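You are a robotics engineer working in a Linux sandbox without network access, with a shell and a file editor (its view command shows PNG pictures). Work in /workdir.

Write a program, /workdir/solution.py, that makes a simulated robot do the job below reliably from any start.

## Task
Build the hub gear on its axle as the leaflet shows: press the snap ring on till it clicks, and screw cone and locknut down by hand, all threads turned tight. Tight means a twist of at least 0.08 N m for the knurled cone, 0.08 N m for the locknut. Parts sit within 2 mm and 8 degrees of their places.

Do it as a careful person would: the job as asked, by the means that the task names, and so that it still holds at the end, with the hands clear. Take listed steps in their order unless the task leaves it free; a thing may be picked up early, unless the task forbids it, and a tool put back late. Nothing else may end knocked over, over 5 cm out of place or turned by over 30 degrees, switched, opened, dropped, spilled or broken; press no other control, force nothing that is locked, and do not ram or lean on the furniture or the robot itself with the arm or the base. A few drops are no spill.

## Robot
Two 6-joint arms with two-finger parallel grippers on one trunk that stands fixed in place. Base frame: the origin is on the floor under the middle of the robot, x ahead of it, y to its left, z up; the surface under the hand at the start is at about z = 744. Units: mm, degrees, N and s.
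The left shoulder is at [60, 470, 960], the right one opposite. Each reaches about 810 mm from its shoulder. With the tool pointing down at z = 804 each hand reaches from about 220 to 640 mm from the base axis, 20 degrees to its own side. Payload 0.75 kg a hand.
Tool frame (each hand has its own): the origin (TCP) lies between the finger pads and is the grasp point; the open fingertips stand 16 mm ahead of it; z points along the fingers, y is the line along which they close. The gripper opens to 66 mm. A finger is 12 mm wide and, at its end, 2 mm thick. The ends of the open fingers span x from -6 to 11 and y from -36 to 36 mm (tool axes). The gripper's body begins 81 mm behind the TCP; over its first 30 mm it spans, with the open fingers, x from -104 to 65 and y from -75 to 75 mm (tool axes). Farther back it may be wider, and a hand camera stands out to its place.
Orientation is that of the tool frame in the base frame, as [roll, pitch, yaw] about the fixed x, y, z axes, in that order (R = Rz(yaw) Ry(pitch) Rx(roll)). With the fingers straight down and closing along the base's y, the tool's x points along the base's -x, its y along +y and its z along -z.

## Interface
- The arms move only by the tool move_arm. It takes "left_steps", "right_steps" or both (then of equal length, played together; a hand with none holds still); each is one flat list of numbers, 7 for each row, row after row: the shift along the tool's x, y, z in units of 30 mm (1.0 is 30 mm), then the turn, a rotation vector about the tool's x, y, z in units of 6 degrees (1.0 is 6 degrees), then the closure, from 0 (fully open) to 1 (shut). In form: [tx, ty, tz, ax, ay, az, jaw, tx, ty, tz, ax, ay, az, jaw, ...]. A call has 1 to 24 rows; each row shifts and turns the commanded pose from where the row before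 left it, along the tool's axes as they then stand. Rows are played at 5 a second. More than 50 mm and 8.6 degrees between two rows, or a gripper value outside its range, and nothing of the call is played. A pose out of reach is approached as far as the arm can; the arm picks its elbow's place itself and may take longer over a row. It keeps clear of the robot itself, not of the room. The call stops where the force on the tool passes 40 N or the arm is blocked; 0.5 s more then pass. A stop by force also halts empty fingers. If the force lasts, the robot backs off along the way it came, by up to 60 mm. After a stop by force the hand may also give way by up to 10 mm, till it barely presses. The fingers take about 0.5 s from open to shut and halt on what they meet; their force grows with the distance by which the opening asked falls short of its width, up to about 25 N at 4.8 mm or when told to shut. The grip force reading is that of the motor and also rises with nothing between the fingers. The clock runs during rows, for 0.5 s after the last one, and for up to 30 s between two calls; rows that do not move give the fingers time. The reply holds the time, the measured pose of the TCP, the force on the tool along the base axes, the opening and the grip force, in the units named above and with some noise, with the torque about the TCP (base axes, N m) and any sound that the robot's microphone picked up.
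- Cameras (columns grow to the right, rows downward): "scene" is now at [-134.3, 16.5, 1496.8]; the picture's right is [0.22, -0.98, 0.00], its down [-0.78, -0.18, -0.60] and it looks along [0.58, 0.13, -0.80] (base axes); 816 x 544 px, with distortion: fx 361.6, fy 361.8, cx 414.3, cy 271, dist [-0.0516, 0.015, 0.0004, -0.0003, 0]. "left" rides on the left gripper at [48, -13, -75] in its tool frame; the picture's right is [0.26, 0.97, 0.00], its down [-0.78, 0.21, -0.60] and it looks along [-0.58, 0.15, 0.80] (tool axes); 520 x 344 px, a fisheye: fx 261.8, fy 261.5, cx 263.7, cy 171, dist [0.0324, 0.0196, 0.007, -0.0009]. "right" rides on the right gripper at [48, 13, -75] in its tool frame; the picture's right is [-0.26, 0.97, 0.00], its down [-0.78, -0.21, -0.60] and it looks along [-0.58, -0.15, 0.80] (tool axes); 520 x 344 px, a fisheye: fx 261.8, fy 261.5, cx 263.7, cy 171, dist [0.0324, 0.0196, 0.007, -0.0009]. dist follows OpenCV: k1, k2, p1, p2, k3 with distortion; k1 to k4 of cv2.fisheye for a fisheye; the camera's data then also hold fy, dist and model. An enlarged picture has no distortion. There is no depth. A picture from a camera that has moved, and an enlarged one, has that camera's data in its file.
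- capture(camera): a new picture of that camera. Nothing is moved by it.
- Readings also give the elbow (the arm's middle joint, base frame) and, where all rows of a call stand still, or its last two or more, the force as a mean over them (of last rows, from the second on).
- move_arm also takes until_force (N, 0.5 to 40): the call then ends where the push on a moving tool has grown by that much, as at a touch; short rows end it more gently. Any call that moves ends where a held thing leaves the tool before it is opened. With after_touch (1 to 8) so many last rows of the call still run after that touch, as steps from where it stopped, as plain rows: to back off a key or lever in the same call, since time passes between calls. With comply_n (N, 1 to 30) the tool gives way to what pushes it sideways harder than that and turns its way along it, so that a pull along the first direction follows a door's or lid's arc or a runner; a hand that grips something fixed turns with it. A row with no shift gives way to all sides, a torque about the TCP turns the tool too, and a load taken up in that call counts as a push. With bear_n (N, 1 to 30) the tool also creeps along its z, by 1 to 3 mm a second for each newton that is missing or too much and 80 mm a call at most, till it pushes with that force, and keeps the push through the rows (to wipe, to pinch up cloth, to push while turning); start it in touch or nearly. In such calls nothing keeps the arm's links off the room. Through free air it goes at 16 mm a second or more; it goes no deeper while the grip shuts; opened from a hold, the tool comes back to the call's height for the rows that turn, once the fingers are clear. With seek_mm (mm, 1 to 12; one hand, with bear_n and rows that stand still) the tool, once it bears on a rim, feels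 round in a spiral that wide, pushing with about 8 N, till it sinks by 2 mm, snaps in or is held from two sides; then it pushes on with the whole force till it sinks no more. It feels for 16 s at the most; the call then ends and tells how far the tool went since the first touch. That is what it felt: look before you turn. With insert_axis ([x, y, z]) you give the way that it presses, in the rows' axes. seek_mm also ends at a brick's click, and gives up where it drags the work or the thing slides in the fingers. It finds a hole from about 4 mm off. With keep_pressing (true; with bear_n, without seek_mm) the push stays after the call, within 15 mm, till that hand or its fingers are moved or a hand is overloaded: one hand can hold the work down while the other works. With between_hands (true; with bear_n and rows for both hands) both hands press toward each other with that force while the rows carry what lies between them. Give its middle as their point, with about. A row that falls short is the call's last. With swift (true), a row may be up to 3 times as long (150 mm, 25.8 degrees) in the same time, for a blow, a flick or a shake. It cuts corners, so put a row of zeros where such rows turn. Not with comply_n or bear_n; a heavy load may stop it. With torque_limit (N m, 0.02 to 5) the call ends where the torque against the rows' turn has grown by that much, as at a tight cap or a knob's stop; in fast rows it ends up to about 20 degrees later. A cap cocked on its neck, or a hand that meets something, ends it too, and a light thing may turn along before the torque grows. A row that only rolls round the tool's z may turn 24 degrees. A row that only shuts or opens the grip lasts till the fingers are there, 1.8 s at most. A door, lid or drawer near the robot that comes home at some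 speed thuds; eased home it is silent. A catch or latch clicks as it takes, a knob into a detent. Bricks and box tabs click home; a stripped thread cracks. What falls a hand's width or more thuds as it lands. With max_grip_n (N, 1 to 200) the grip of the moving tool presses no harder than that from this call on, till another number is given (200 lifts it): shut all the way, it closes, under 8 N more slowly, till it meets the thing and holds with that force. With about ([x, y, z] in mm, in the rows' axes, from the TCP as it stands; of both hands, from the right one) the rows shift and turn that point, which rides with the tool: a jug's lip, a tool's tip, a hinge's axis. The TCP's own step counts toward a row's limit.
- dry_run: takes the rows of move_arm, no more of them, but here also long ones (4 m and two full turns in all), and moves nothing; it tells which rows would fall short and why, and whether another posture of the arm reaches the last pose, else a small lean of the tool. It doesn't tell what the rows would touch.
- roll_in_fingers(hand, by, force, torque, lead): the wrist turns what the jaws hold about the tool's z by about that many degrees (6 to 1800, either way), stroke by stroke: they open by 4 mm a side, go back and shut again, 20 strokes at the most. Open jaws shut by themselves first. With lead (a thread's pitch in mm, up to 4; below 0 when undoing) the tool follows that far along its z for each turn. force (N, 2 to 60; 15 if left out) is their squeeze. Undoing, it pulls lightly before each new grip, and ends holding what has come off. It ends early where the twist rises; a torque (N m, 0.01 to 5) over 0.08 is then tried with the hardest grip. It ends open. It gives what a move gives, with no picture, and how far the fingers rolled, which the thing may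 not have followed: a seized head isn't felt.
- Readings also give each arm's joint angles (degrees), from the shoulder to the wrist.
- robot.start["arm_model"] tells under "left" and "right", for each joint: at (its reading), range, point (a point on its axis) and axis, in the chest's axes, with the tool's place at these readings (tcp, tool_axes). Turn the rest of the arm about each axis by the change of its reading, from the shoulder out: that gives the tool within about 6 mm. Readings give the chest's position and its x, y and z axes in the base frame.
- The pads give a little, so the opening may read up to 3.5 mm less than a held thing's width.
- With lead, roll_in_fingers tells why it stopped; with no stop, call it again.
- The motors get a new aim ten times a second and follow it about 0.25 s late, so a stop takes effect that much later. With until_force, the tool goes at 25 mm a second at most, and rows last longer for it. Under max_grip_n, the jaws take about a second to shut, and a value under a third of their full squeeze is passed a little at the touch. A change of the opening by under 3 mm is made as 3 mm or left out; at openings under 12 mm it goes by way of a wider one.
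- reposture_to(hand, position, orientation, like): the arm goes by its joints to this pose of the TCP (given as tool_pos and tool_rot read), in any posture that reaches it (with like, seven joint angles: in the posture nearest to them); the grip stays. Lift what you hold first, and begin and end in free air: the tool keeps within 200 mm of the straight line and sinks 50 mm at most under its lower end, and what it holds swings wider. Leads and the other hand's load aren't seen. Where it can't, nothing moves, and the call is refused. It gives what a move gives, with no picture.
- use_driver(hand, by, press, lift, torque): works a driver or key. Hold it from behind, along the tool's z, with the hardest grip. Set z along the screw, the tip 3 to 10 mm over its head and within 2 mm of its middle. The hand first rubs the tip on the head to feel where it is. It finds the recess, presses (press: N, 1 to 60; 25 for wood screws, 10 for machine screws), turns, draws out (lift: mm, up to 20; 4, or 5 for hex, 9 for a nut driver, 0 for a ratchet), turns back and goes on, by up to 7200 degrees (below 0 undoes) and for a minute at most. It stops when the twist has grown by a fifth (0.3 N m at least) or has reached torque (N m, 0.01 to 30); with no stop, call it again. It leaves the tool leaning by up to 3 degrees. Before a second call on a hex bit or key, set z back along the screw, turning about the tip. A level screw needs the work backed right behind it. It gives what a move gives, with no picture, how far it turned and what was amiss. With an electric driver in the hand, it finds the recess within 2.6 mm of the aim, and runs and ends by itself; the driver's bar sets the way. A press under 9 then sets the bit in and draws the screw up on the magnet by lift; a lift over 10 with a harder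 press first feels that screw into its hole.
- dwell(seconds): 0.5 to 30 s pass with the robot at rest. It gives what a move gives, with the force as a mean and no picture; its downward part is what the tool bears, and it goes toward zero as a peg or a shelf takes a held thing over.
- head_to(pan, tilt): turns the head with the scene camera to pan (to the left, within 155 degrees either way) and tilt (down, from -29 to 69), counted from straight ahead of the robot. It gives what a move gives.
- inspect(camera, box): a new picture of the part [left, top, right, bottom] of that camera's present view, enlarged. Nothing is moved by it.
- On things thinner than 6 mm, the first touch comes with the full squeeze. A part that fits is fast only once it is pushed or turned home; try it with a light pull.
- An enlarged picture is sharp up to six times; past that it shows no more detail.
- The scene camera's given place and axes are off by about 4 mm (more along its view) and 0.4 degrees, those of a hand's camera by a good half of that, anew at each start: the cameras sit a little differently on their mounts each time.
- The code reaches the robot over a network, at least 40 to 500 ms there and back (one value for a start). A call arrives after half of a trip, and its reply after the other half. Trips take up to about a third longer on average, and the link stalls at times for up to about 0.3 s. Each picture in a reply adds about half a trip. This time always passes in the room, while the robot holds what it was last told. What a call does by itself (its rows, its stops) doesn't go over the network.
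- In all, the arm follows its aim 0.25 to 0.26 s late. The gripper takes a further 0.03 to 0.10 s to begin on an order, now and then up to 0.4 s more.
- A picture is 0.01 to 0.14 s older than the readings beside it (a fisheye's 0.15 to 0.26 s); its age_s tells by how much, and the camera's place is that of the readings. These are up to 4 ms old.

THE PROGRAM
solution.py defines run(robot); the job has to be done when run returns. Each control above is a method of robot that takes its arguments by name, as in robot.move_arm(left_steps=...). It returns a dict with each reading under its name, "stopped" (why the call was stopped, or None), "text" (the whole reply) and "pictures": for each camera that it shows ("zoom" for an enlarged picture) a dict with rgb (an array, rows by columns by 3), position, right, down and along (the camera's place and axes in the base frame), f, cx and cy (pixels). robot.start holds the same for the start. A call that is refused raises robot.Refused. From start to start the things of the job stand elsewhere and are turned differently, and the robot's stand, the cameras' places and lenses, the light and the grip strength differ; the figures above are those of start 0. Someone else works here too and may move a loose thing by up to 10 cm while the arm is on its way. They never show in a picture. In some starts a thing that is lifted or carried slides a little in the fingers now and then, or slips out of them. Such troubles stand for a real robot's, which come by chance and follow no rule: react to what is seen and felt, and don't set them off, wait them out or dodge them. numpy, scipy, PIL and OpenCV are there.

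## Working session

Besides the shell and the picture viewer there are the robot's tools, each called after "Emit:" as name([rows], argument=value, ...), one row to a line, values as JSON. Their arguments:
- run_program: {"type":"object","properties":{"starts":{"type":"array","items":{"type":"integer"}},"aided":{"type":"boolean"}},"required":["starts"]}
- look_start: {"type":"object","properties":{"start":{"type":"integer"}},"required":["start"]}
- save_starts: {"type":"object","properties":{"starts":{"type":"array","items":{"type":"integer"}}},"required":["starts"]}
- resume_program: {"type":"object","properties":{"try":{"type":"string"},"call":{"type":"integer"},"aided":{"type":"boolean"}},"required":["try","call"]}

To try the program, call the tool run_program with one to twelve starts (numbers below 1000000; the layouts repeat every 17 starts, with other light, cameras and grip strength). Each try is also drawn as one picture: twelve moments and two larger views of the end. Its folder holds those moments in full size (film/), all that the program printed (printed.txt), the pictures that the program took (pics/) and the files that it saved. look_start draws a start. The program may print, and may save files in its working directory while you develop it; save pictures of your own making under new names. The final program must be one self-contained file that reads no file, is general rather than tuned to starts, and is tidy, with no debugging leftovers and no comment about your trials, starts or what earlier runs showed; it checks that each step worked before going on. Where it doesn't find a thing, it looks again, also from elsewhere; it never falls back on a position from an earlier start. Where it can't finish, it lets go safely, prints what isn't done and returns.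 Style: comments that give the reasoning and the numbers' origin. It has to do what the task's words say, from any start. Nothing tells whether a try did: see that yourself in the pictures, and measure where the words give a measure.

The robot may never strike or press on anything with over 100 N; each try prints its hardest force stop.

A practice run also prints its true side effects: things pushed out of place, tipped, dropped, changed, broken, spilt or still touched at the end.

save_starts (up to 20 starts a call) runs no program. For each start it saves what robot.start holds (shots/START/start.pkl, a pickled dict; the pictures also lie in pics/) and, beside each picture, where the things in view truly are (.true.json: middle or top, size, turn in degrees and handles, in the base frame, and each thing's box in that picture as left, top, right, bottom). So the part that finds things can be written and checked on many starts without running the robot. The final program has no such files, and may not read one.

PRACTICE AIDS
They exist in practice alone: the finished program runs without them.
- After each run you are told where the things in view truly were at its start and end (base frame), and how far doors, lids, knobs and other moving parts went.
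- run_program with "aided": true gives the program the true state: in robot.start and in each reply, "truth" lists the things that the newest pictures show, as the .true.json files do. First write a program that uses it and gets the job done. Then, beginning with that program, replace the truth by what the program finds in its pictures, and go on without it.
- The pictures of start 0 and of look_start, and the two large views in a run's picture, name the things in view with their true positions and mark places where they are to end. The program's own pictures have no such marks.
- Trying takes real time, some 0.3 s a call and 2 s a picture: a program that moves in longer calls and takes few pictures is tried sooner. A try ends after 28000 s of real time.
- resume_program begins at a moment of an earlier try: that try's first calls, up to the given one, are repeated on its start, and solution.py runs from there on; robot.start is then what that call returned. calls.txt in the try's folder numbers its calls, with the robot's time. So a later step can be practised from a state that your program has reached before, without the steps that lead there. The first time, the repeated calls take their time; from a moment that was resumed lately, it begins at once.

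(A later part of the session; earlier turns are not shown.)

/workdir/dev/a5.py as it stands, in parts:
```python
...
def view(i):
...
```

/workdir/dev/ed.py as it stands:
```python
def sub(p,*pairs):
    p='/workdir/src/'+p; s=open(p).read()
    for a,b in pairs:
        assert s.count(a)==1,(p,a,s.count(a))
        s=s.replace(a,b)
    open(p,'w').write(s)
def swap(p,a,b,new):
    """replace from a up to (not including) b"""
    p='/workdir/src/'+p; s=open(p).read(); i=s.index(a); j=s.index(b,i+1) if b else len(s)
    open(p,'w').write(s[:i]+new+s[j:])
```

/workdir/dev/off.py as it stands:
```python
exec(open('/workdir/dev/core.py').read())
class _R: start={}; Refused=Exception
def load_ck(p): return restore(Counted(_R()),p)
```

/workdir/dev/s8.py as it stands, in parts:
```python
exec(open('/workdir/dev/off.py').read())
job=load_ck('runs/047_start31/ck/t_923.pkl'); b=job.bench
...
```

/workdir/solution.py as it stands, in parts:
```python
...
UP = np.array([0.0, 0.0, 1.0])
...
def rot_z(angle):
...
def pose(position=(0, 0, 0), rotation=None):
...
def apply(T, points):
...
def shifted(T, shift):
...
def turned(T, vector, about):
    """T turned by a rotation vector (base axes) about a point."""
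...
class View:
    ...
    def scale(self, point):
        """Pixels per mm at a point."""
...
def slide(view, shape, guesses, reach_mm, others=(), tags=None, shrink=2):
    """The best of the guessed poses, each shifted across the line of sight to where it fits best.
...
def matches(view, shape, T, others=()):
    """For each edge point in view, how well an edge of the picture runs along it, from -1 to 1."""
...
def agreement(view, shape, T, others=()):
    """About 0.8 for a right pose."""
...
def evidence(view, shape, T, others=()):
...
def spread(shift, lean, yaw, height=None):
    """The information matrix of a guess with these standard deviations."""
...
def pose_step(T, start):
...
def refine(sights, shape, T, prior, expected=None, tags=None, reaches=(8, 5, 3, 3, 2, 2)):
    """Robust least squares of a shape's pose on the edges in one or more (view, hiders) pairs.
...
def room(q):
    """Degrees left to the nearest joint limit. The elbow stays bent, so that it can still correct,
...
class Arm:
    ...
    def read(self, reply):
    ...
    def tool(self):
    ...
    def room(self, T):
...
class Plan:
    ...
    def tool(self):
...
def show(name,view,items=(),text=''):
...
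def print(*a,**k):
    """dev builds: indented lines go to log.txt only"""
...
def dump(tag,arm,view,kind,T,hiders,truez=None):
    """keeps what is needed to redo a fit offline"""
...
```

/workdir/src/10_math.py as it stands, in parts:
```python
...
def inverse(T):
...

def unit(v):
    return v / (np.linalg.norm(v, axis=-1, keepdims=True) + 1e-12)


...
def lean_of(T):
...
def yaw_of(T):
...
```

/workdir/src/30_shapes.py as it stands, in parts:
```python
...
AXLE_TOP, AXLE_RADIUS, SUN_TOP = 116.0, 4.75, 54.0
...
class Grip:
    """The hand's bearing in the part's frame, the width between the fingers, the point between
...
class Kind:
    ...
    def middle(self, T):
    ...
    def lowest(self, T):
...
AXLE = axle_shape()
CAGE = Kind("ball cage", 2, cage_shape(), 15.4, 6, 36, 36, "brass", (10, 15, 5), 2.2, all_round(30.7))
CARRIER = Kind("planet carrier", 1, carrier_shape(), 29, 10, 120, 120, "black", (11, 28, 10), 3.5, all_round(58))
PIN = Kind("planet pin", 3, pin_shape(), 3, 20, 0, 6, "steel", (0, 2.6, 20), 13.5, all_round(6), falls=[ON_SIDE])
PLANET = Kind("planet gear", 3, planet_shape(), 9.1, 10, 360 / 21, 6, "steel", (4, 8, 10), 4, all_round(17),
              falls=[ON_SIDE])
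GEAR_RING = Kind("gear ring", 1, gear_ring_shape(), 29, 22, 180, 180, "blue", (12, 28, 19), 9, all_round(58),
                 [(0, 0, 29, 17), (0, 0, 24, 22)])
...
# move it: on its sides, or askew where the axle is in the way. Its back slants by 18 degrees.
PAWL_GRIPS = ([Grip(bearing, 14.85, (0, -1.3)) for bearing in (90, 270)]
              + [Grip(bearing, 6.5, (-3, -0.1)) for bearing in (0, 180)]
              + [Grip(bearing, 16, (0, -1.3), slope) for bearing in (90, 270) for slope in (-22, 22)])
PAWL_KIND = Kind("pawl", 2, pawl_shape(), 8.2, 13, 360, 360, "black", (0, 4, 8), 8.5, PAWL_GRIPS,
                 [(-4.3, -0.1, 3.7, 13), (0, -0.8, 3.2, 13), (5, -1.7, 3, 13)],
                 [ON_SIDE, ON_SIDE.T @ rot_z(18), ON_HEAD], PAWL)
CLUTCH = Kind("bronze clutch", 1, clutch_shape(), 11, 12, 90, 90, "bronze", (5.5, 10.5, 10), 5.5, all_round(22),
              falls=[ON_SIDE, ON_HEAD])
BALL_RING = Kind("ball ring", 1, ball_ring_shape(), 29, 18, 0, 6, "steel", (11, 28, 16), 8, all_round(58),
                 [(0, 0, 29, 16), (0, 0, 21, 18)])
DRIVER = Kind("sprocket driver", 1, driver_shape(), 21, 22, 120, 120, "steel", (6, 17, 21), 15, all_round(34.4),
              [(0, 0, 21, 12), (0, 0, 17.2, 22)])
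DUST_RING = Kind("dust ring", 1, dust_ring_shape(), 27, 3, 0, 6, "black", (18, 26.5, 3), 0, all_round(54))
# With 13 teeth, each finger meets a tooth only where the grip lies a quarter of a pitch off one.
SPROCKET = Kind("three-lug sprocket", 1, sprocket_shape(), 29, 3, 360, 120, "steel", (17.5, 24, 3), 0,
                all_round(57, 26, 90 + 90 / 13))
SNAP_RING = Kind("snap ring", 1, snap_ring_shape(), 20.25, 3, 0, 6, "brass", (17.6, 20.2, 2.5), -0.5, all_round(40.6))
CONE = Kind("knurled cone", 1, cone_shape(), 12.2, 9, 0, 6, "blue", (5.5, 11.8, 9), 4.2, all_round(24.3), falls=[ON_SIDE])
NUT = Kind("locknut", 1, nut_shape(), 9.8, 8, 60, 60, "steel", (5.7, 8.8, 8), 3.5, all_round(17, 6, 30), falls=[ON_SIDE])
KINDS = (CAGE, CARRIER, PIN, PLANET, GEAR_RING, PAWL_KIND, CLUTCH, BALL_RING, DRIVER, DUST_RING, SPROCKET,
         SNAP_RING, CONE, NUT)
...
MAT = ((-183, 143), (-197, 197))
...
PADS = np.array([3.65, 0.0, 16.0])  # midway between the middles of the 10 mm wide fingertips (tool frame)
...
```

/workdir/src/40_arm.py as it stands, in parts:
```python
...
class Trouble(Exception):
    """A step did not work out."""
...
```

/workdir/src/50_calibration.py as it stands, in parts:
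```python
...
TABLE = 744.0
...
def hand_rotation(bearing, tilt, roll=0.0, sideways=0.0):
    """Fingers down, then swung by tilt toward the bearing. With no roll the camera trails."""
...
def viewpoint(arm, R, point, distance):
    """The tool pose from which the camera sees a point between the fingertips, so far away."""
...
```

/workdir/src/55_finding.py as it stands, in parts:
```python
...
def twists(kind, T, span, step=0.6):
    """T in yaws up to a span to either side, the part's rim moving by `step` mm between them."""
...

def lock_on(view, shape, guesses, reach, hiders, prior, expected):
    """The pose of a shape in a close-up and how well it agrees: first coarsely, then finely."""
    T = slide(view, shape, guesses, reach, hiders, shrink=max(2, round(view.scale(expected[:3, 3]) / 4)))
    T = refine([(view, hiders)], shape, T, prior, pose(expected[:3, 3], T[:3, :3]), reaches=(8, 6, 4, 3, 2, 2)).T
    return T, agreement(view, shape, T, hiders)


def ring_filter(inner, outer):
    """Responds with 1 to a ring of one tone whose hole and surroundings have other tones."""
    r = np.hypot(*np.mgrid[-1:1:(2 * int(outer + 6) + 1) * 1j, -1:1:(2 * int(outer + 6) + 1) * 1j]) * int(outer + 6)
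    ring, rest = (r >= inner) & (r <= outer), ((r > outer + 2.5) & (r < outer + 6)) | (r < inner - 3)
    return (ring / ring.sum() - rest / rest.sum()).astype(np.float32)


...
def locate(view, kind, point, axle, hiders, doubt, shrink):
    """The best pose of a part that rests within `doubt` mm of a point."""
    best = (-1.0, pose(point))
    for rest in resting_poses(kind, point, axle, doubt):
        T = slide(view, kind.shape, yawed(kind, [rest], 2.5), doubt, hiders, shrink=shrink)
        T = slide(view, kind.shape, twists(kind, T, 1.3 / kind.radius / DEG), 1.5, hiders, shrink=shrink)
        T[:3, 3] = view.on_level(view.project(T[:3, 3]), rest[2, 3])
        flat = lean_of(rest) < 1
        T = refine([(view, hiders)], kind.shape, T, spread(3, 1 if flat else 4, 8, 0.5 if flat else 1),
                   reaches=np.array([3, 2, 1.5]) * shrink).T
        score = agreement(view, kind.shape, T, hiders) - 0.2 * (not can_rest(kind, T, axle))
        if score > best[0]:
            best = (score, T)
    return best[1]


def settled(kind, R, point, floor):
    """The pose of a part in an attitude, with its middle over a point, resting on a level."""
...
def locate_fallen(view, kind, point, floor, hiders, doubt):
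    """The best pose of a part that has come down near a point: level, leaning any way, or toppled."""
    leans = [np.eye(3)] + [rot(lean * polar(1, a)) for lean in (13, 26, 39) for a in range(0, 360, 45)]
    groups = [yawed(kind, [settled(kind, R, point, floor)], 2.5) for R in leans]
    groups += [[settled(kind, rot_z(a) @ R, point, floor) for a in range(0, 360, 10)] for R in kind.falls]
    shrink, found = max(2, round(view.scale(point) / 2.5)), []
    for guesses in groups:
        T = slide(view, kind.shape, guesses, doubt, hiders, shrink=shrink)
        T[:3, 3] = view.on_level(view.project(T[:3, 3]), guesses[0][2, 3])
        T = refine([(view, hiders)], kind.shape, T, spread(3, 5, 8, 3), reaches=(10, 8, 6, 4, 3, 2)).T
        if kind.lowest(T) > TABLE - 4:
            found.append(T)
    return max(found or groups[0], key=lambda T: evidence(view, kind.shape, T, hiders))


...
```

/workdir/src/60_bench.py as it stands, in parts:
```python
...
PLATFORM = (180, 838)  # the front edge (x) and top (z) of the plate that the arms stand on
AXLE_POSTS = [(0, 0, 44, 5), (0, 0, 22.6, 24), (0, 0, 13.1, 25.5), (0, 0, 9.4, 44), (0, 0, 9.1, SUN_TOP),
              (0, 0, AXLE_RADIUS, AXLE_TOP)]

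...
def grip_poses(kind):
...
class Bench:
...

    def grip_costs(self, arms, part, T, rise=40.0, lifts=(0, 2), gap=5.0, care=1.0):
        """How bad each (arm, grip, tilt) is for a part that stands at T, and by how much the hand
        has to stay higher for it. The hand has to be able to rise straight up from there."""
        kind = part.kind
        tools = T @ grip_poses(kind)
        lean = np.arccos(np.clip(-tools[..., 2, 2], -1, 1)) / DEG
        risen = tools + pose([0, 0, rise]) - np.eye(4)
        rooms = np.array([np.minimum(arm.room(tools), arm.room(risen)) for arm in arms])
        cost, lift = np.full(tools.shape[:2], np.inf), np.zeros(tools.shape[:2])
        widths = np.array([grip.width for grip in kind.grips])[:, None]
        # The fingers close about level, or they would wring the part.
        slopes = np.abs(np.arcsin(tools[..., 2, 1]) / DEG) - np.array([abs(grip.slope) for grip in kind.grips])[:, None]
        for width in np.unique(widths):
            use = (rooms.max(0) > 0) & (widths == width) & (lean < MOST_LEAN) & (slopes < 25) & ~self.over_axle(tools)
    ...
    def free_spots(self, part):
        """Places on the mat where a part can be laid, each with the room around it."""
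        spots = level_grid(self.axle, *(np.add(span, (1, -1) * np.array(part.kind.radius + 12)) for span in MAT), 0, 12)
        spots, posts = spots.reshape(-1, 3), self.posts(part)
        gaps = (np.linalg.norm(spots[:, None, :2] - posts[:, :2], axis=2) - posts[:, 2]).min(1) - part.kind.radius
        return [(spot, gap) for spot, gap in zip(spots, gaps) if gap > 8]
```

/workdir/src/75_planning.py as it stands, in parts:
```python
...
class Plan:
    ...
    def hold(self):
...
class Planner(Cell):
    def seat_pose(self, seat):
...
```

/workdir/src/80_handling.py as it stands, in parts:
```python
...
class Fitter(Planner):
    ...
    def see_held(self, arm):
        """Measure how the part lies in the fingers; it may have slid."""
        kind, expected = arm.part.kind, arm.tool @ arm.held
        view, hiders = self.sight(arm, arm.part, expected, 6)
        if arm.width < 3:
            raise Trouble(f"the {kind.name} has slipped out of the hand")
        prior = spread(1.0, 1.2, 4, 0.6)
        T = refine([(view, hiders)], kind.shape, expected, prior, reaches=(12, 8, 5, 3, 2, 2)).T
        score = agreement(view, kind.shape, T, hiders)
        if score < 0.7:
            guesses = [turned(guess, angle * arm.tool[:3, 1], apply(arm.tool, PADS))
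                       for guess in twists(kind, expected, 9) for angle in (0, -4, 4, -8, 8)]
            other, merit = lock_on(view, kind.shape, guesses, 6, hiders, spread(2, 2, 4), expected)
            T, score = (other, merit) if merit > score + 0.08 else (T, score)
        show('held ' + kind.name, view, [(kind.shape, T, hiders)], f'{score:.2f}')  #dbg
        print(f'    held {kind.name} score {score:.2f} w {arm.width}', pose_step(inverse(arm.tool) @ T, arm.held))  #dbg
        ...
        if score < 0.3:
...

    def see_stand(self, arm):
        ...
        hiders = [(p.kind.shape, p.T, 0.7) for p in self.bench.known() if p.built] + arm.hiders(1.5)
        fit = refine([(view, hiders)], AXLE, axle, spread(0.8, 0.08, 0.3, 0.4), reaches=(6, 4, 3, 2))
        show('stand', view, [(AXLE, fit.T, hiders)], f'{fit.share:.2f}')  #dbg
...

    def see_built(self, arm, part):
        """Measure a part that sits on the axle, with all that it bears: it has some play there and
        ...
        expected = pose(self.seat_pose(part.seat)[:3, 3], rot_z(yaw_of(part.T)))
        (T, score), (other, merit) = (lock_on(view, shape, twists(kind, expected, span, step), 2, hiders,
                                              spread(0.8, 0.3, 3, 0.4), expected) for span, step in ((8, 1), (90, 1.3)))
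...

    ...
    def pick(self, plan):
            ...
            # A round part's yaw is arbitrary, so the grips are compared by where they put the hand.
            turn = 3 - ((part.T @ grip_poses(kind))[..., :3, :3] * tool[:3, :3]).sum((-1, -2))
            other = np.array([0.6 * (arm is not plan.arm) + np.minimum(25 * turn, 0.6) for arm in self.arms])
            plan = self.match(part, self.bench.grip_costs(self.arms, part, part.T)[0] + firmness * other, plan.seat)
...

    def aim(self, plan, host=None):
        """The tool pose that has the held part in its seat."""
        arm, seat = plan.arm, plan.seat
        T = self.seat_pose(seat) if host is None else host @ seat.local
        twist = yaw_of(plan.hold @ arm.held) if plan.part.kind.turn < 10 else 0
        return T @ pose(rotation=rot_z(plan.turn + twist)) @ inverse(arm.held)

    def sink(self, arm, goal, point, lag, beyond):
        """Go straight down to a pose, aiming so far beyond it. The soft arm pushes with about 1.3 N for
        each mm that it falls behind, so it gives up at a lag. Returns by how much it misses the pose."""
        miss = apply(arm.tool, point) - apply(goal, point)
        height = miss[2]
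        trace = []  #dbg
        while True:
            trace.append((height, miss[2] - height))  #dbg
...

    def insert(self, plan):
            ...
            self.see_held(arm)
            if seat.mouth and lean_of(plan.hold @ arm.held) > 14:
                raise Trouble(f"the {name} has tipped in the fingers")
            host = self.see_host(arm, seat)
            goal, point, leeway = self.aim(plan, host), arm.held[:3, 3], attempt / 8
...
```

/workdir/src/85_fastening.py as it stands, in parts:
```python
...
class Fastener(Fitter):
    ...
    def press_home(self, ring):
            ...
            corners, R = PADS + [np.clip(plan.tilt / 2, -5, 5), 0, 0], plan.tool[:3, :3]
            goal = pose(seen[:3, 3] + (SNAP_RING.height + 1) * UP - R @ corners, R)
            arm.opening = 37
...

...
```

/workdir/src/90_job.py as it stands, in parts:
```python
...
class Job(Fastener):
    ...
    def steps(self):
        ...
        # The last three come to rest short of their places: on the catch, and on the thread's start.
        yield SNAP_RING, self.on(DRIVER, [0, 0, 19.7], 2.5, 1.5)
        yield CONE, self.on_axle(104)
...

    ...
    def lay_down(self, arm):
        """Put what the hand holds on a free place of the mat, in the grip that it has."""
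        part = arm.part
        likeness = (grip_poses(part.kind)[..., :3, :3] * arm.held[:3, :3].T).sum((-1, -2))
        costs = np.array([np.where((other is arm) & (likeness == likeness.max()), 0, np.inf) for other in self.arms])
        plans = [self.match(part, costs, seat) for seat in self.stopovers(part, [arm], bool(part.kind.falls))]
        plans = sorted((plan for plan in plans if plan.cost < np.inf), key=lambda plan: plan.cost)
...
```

View /workdir/m0.jpg

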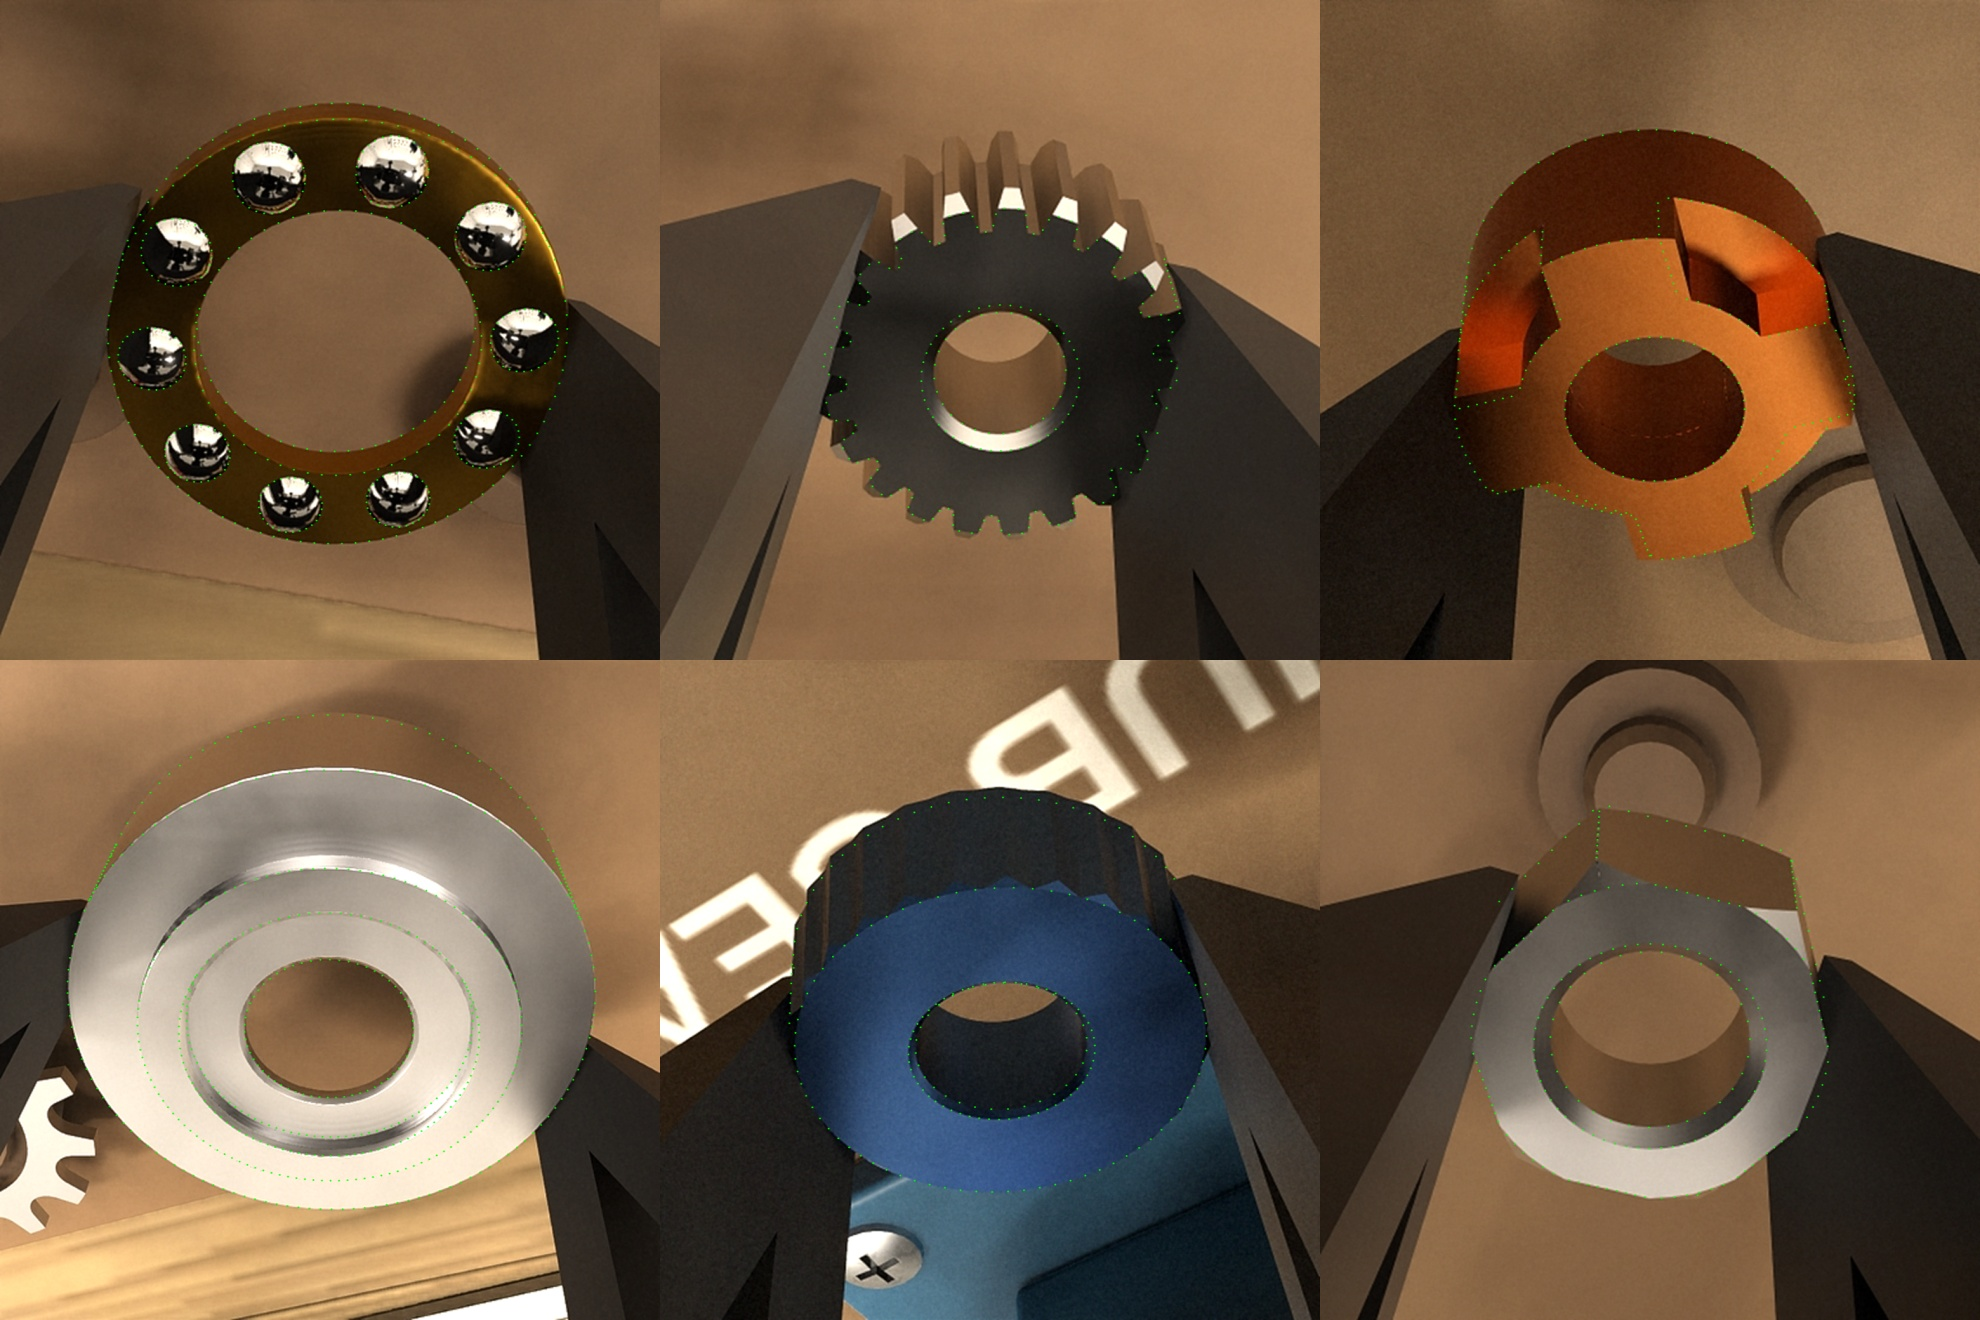

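```bash
cd /workdir; cat > /tmp/e4.py <<'E'
exec(open('/workdir/dev/ed.py').read())
# tips
sub('30_shapes.py',
('(10, 15, 5), 2.2,','(10, 15, 5), 1.5,'),('(11, 28, 10), 3.5,','(11, 28, 10), 3,'),('(0, 2.6, 20), 13.5,','(0, 2.6, 20), 12.5,'),
('(4, 8, 10), 4,','(4, 8, 10), 3.3,'),('(12, 28, 19), 9,','(12, 28, 19), 8,'),('(0, 4, 8), 8.5,','(0, 4, 8), 7.6,'),
('(5.5, 10.5, 10), 5.5,','(5.5, 10.5, 10), 4.7,'),('(11, 28, 16), 8,','(11, 28, 16), 7,'),('(6, 17, 21), 15,','(6, 17, 21), 14.3,'),
('(18, 26.5, 3), 0,','(18, 26.5, 3), -0.7,'),('(17.5, 24, 3), 0,','(17.5, 24, 3), -0.7,'),('(17.6, 20.2, 2.5), -0.5,','(17.6, 20.2, 2.5), -0.7,'),
('(5.5, 11.8, 9), 4.2,','(5.5, 11.8, 9), 3.6,'),('(5.7, 8.8, 8), 3.5,','(5.7, 8.8, 8), 3,'),
('Grip(bearing, 14.85,','Grip(bearing, 14.95,'))
sub('60_bench.py',('(0, 0, 9.4, 44), (0, 0, 9.1, SUN_TOP),\n              (0, 0, AXLE_RADIUS, AXLE_TOP)]','(0, 0, 9.4, SUN_TOP), (0, 0, AXLE_RADIUS, AXLE_TOP)]'),
('lifts=(0, 2), gap=5.0','lifts=(0, 2.5), gap=5.0'),
('''        tools = T @ grip_poses(kind)
''','''        tools = shifted(T, max(0, self.axle[2, 3] - kind.lowest(T)) * UP) @ grip_poses(kind)
'''),
('''np.array(part.kind.radius + 12)) for span in MAT), 0, 12)''','''np.array(part.kind.radius + 6)) for span in MAT), 0, 7)'''),
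('if gap > 8]','if gap > 4]'))
# sprocket
sub('55_finding.py',
('''def ring_filter(''','''def by_lugs(view, kind, T, hiders):
    """The sprocket's 13 teeth look alike; only its lugs tell which is which."""
    turns = [T @ pose(rotation=rot_z(k * 360 / 13)) for k in range(13 if kind is SPROCKET else 1)]
    return max(turns, key=lambda T: evidence(view, kind.shape, T, hiders))


def ring_filter('''),
('''                   reaches=np.array([3, 2, 1.5]) * shrink).T
''','''                   reaches=np.array([3, 2, 1.5]) * shrink).T
        T = by_lugs(view, kind, T, hiders)
'''),
('''            found.append(T)
''','''            found.append(by_lugs(view, kind, T, hiders))
'''),
('''def lock_on(view, shape, guesses, reach, hiders, prior, expected):
    """The pose of a shape in a close-up and how well it agrees: first coarsely, then finely."""
    T = slide(view, shape, guesses, reach, hiders, shrink=max(2, round(view.scale(expected[:3, 3]) / 4)))
    T = refine([(view, hiders)], shape, T, prior, pose(expected[:3, 3], T[:3, :3]), reaches=(8, 6, 4, 3, 2, 2)).T
    return T, agreement(view, shape, T, hiders)
''','''def lock_on(view, shape, guesses, reach, hiders, prior, place=None):
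    """The pose of a shape in a close-up, first coarsely, then finely. The prior draws it toward the
    place where it is expected, or else toward the best guess."""
    T = slide(view, shape, guesses, reach, hiders, shrink=max(2, round(view.scale(guesses[0][:3, 3]) / 4)))
    expected = T if place is None else pose(place[:3, 3], T[:3, :3])
    return refine([(view, hiders)], shape, T, prior, expected, reaches=(7, 5, 4, 3, 2, 2)).T


def likeliest(view, shape, T, rivals, hiders):
    """T, unless a rival pose fits clearly better."""
    rival = max(rivals, key=lambda other: evidence(view, shape, other, hiders))
    return rival if evidence(view, shape, rival, hiders) > 1.15 * evidence(view, shape, T, hiders) + 4 else T
'''))
swap('80_handling.py','''        prior = spread(1.0, 1.2, 4, 0.6)''','''        show('held ''','''        T = lock_on(view, kind.shape, twists(kind, expected, 3), 1.5, hiders, spread(1, 1.2, 4, 0.6))
        # Between the pads it can sink and swing about the line along which they close.
        swung = [turned(guess, angle * arm.tool[:3, 1], apply(arm.tool, PADS))
                 for guess in twists(kind, expected, 8, 1.2) for angle in (0, -5, 5, -10, 10)]
        T = likeliest(view, kind.shape, T, [lock_on(view, kind.shape, [shifted(guess, -sunk * UP) for guess in swung], 2.5,
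                                                    hiders, spread(1.5, 2.5, 4, 1.2)) for sunk in (0, 3, 6, 9)], hiders)
        score = agreement(view, kind.shape, T, hiders)
''')
swap('80_handling.py','''        fit = refine([(view, hiders)], AXLE, axle''','''    def see_built''','''        T = lock_on(view, AXLE, [axle], 4, hiders, spread(1, 0.22, 0.3, 0.6))
        show('stand', view, [(AXLE, T, hiders)], f'{agreement(view, AXLE, T, hiders):.2f}')  #dbg
        print(f'    stand {agreement(view, AXLE, T, hiders):.2f} n {len(matches(view, AXLE, T, hiders))}', pose_step(T, axle))  #dbg
        return T if agreement(view, AXLE, T, hiders) > 0.45 else axle

''')
swap('80_handling.py','''        (T, score), (other, merit) = (lock_on''','''        dump('built\'''','''        T, other = (lock_on(view, shape, twists(kind, expected, span, step), 3, hiders, spread(1, 0.3, 3, 0.5), expected)
                    for span, step in ((8, 1), (90, 1.3)))
        if evidence(view, shape, other, hiders) > evidence(view, shape, T, hiders) + 20:
            T = other
        score = agreement(view, shape, T, hiders)  #dbg
''')
sub('80_handling.py',('''        seen, score = lock_on(view, kind.shape, guesses, 2.5, hiders, spread(0.6, 2, 4, 3), T)
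''','''        seen = lock_on(view, kind.shape, guesses, 3, hiders, spread(0.7, 2, 4, 3), T)
        score = agreement(view, kind.shape, seen, hiders)
'''),
('''reaches=(6, 4, 3, 2)).T
            score =''','''reaches=(6, 4, 3, 2)).T
            T = by_lugs(view, kind, T, hiders)
            score ='''))
# calibration
swap('50_calibration.py','''        for tilt, roll, sideways in''',None,'''        far = ((10, 0, 0), (0, 60, 0), (22, 35, 20), (30, 0, 0), (22, -35, -20), (0, -60, 0))
        near = ((5, -105, 0), (15, -150, 0), (-8, 0, 0), (5, 105, 0), (15, 150, 0))
        for k, (tilt, roll, sideways) in enumerate(far + near):
            distance, leeway = (230, 50) if k < len(far) else (180, 32)
            for more in range(0, 50, 5):
                T = viewpoint(arm, hand_rotation(bearing, tilt + more, roll, sideways), point, distance + more)
                T[2, 3] = max(T[2, 3], TABLE + AXLE_TOP + leeway)
                if arm.room(T) > 3:
                    yield T
                    break

''')
sub('70_survey.py',('''                if seen == 7:
                    break
''',''))
E
python3 /tmp/e4.py; python3 dev/build.py; grep -n "lock_on" solution.py
```

```text
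2326 lines
1138:def lock_on(view, shape, guesses, reach, hiders, prior, place=None):
1794:        T = lock_on(view, kind.shape, twists(kind, expected, 3), 1.5, hiders, spread(1, 1.2, 4, 0.6))
1798:        T = likeliest(view, kind.shape, T, [lock_on(view, kind.shape, [shifted(guess, -sunk * UP) for guess in swung], 2.5,
1814:        T = lock_on(view, AXLE, [axle], 4, hiders, spread(1, 0.22, 0.3, 0.6))
1827:        T, other = (lock_on(view, shape, twists(kind, expected, span, step), 3, hiders, spread(1, 0.3, 3, 0.5), expected)
1848:        seen = lock_on(view, kind.shape, guesses, 3, hiders, spread(0.7, 2, 4, 3), T)
```

```bash
cd /workdir; cat > /tmp/e5.py <<'E'
exec(open('/workdir/dev/ed.py').read())
swap('80_handling.py','    def aim(self','    def sink(self','''    def aim(self, plan, host=None):
        """The tool pose that has the held part in its seat. One that has tipped far in the fingers
        can only be set down on the mat, as it hangs."""
        kind, seat, askew = plan.part.kind, plan.seat, plan.hold @ plan.arm.held
        T = (self.seat_pose(seat) if host is None else host @ seat.local) @ pose(rotation=rot_z(plan.turn))
        if lean_of(askew) > 14 and seat.mouth:
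            raise Trouble(f"the {kind.name} has tipped in the fingers")
        if lean_of(askew) > 14:
            T = settled(kind, (T @ askew)[:3, :3], kind.middle(T), kind.lowest(T))
        elif kind.turn < 10:
            T = T @ pose(rotation=rot_z(yaw_of(askew)))
        return T @ inverse(plan.arm.held)

''')
sub('80_handling.py',('''            if seat.mouth and lean_of(plan.hold @ arm.held) > 14:
                raise Trouble(f"the {name} has tipped in the fingers")
''',''),
('''            turn = 3 - ((part.T @ grip_poses(kind))[..., :3, :3] * tool[:3, :3]).sum((-1, -2))
''','''            turn = unlikeness(part.T @ grip_poses(kind), tool)
'''))
sub('10_math.py',('''def unit(v):''','''def unlikeness(poses, T):
    """About the square of the angle (in radians) by which each of the poses is turned from T."""
    return 3 - (poses[..., :3, :3] * T[:3, :3]).sum((-1, -2))


def unit(v):'''))
swap('90_job.py','        likeness = (','        plans = [','''        turn = unlikeness(grip_poses(part.kind), inverse(arm.held))
        costs = np.array([np.where((other is arm) & (turn < 0.5), 60 * turn, np.inf) for other in self.arms])
''')
sub('90_job.py',('"""Put what the hand holds on a free place of the mat, in the grip that it has."""','"""Put what the hand holds on a free place of the mat, as level as the hand can hold it there."""'),
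('[0, 0, 19.7], 2.5, 1.5','[0, 0, 20], 2.2, 1.5'))
sub('85_fastening.py',('(SNAP_RING.height + 1) * UP','(SNAP_RING.height + 0.2) * UP'))
E
python3 /tmp/e5.py; python3 dev/build.py; cat > dev/p9.py <<'E'
exec(open('/workdir/dev/off.py').read())
import time
job=load_ck(sorted(glob.glob('runs/047_start37/ck/t_*'))[0])
arm=[a for a in job.arms if a.part][0]
class Stop(Exception): pass
def put(plan):
    print(plan.cost,plan.tilt,plan.grip.bearing,plan.turn,lean_of(plan.hold@arm.held),job.aim(plan),lean_of(job.aim(plan)@arm.held))
job.put=put
t=time.time(); job.lay_down(arm); print(time.time()-t)
for k in KINDS:
    p=[p for p in job.bench.parts if p.kind is k][0]; print(k.name,len(job.bench.free_spots(p)))
E
python3 dev/p9.py
```

```text
2335 lines
3.4964423124907276 -34 210.0 240 4.2492626244484315 [[   0.7    -0.47    0.53  566.75]
 [  -0.36   -0.88   -0.31 -228.21]
 [   0.61    0.03   -0.79  761.56]
 [   0.      0.      0.      1.  ]] 4.676310850554341e-06
3.903416395187378
ball cage 474
planet carrier 26
planet pin 1403
planet gear 906
gear ring 76
pawl 982
bronze clutch 767
ball ring 84
sprocket driver 222
dust ring 58
three-lug sprocket 33
snap ring 224
knurled cone 684
locknut 854
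```

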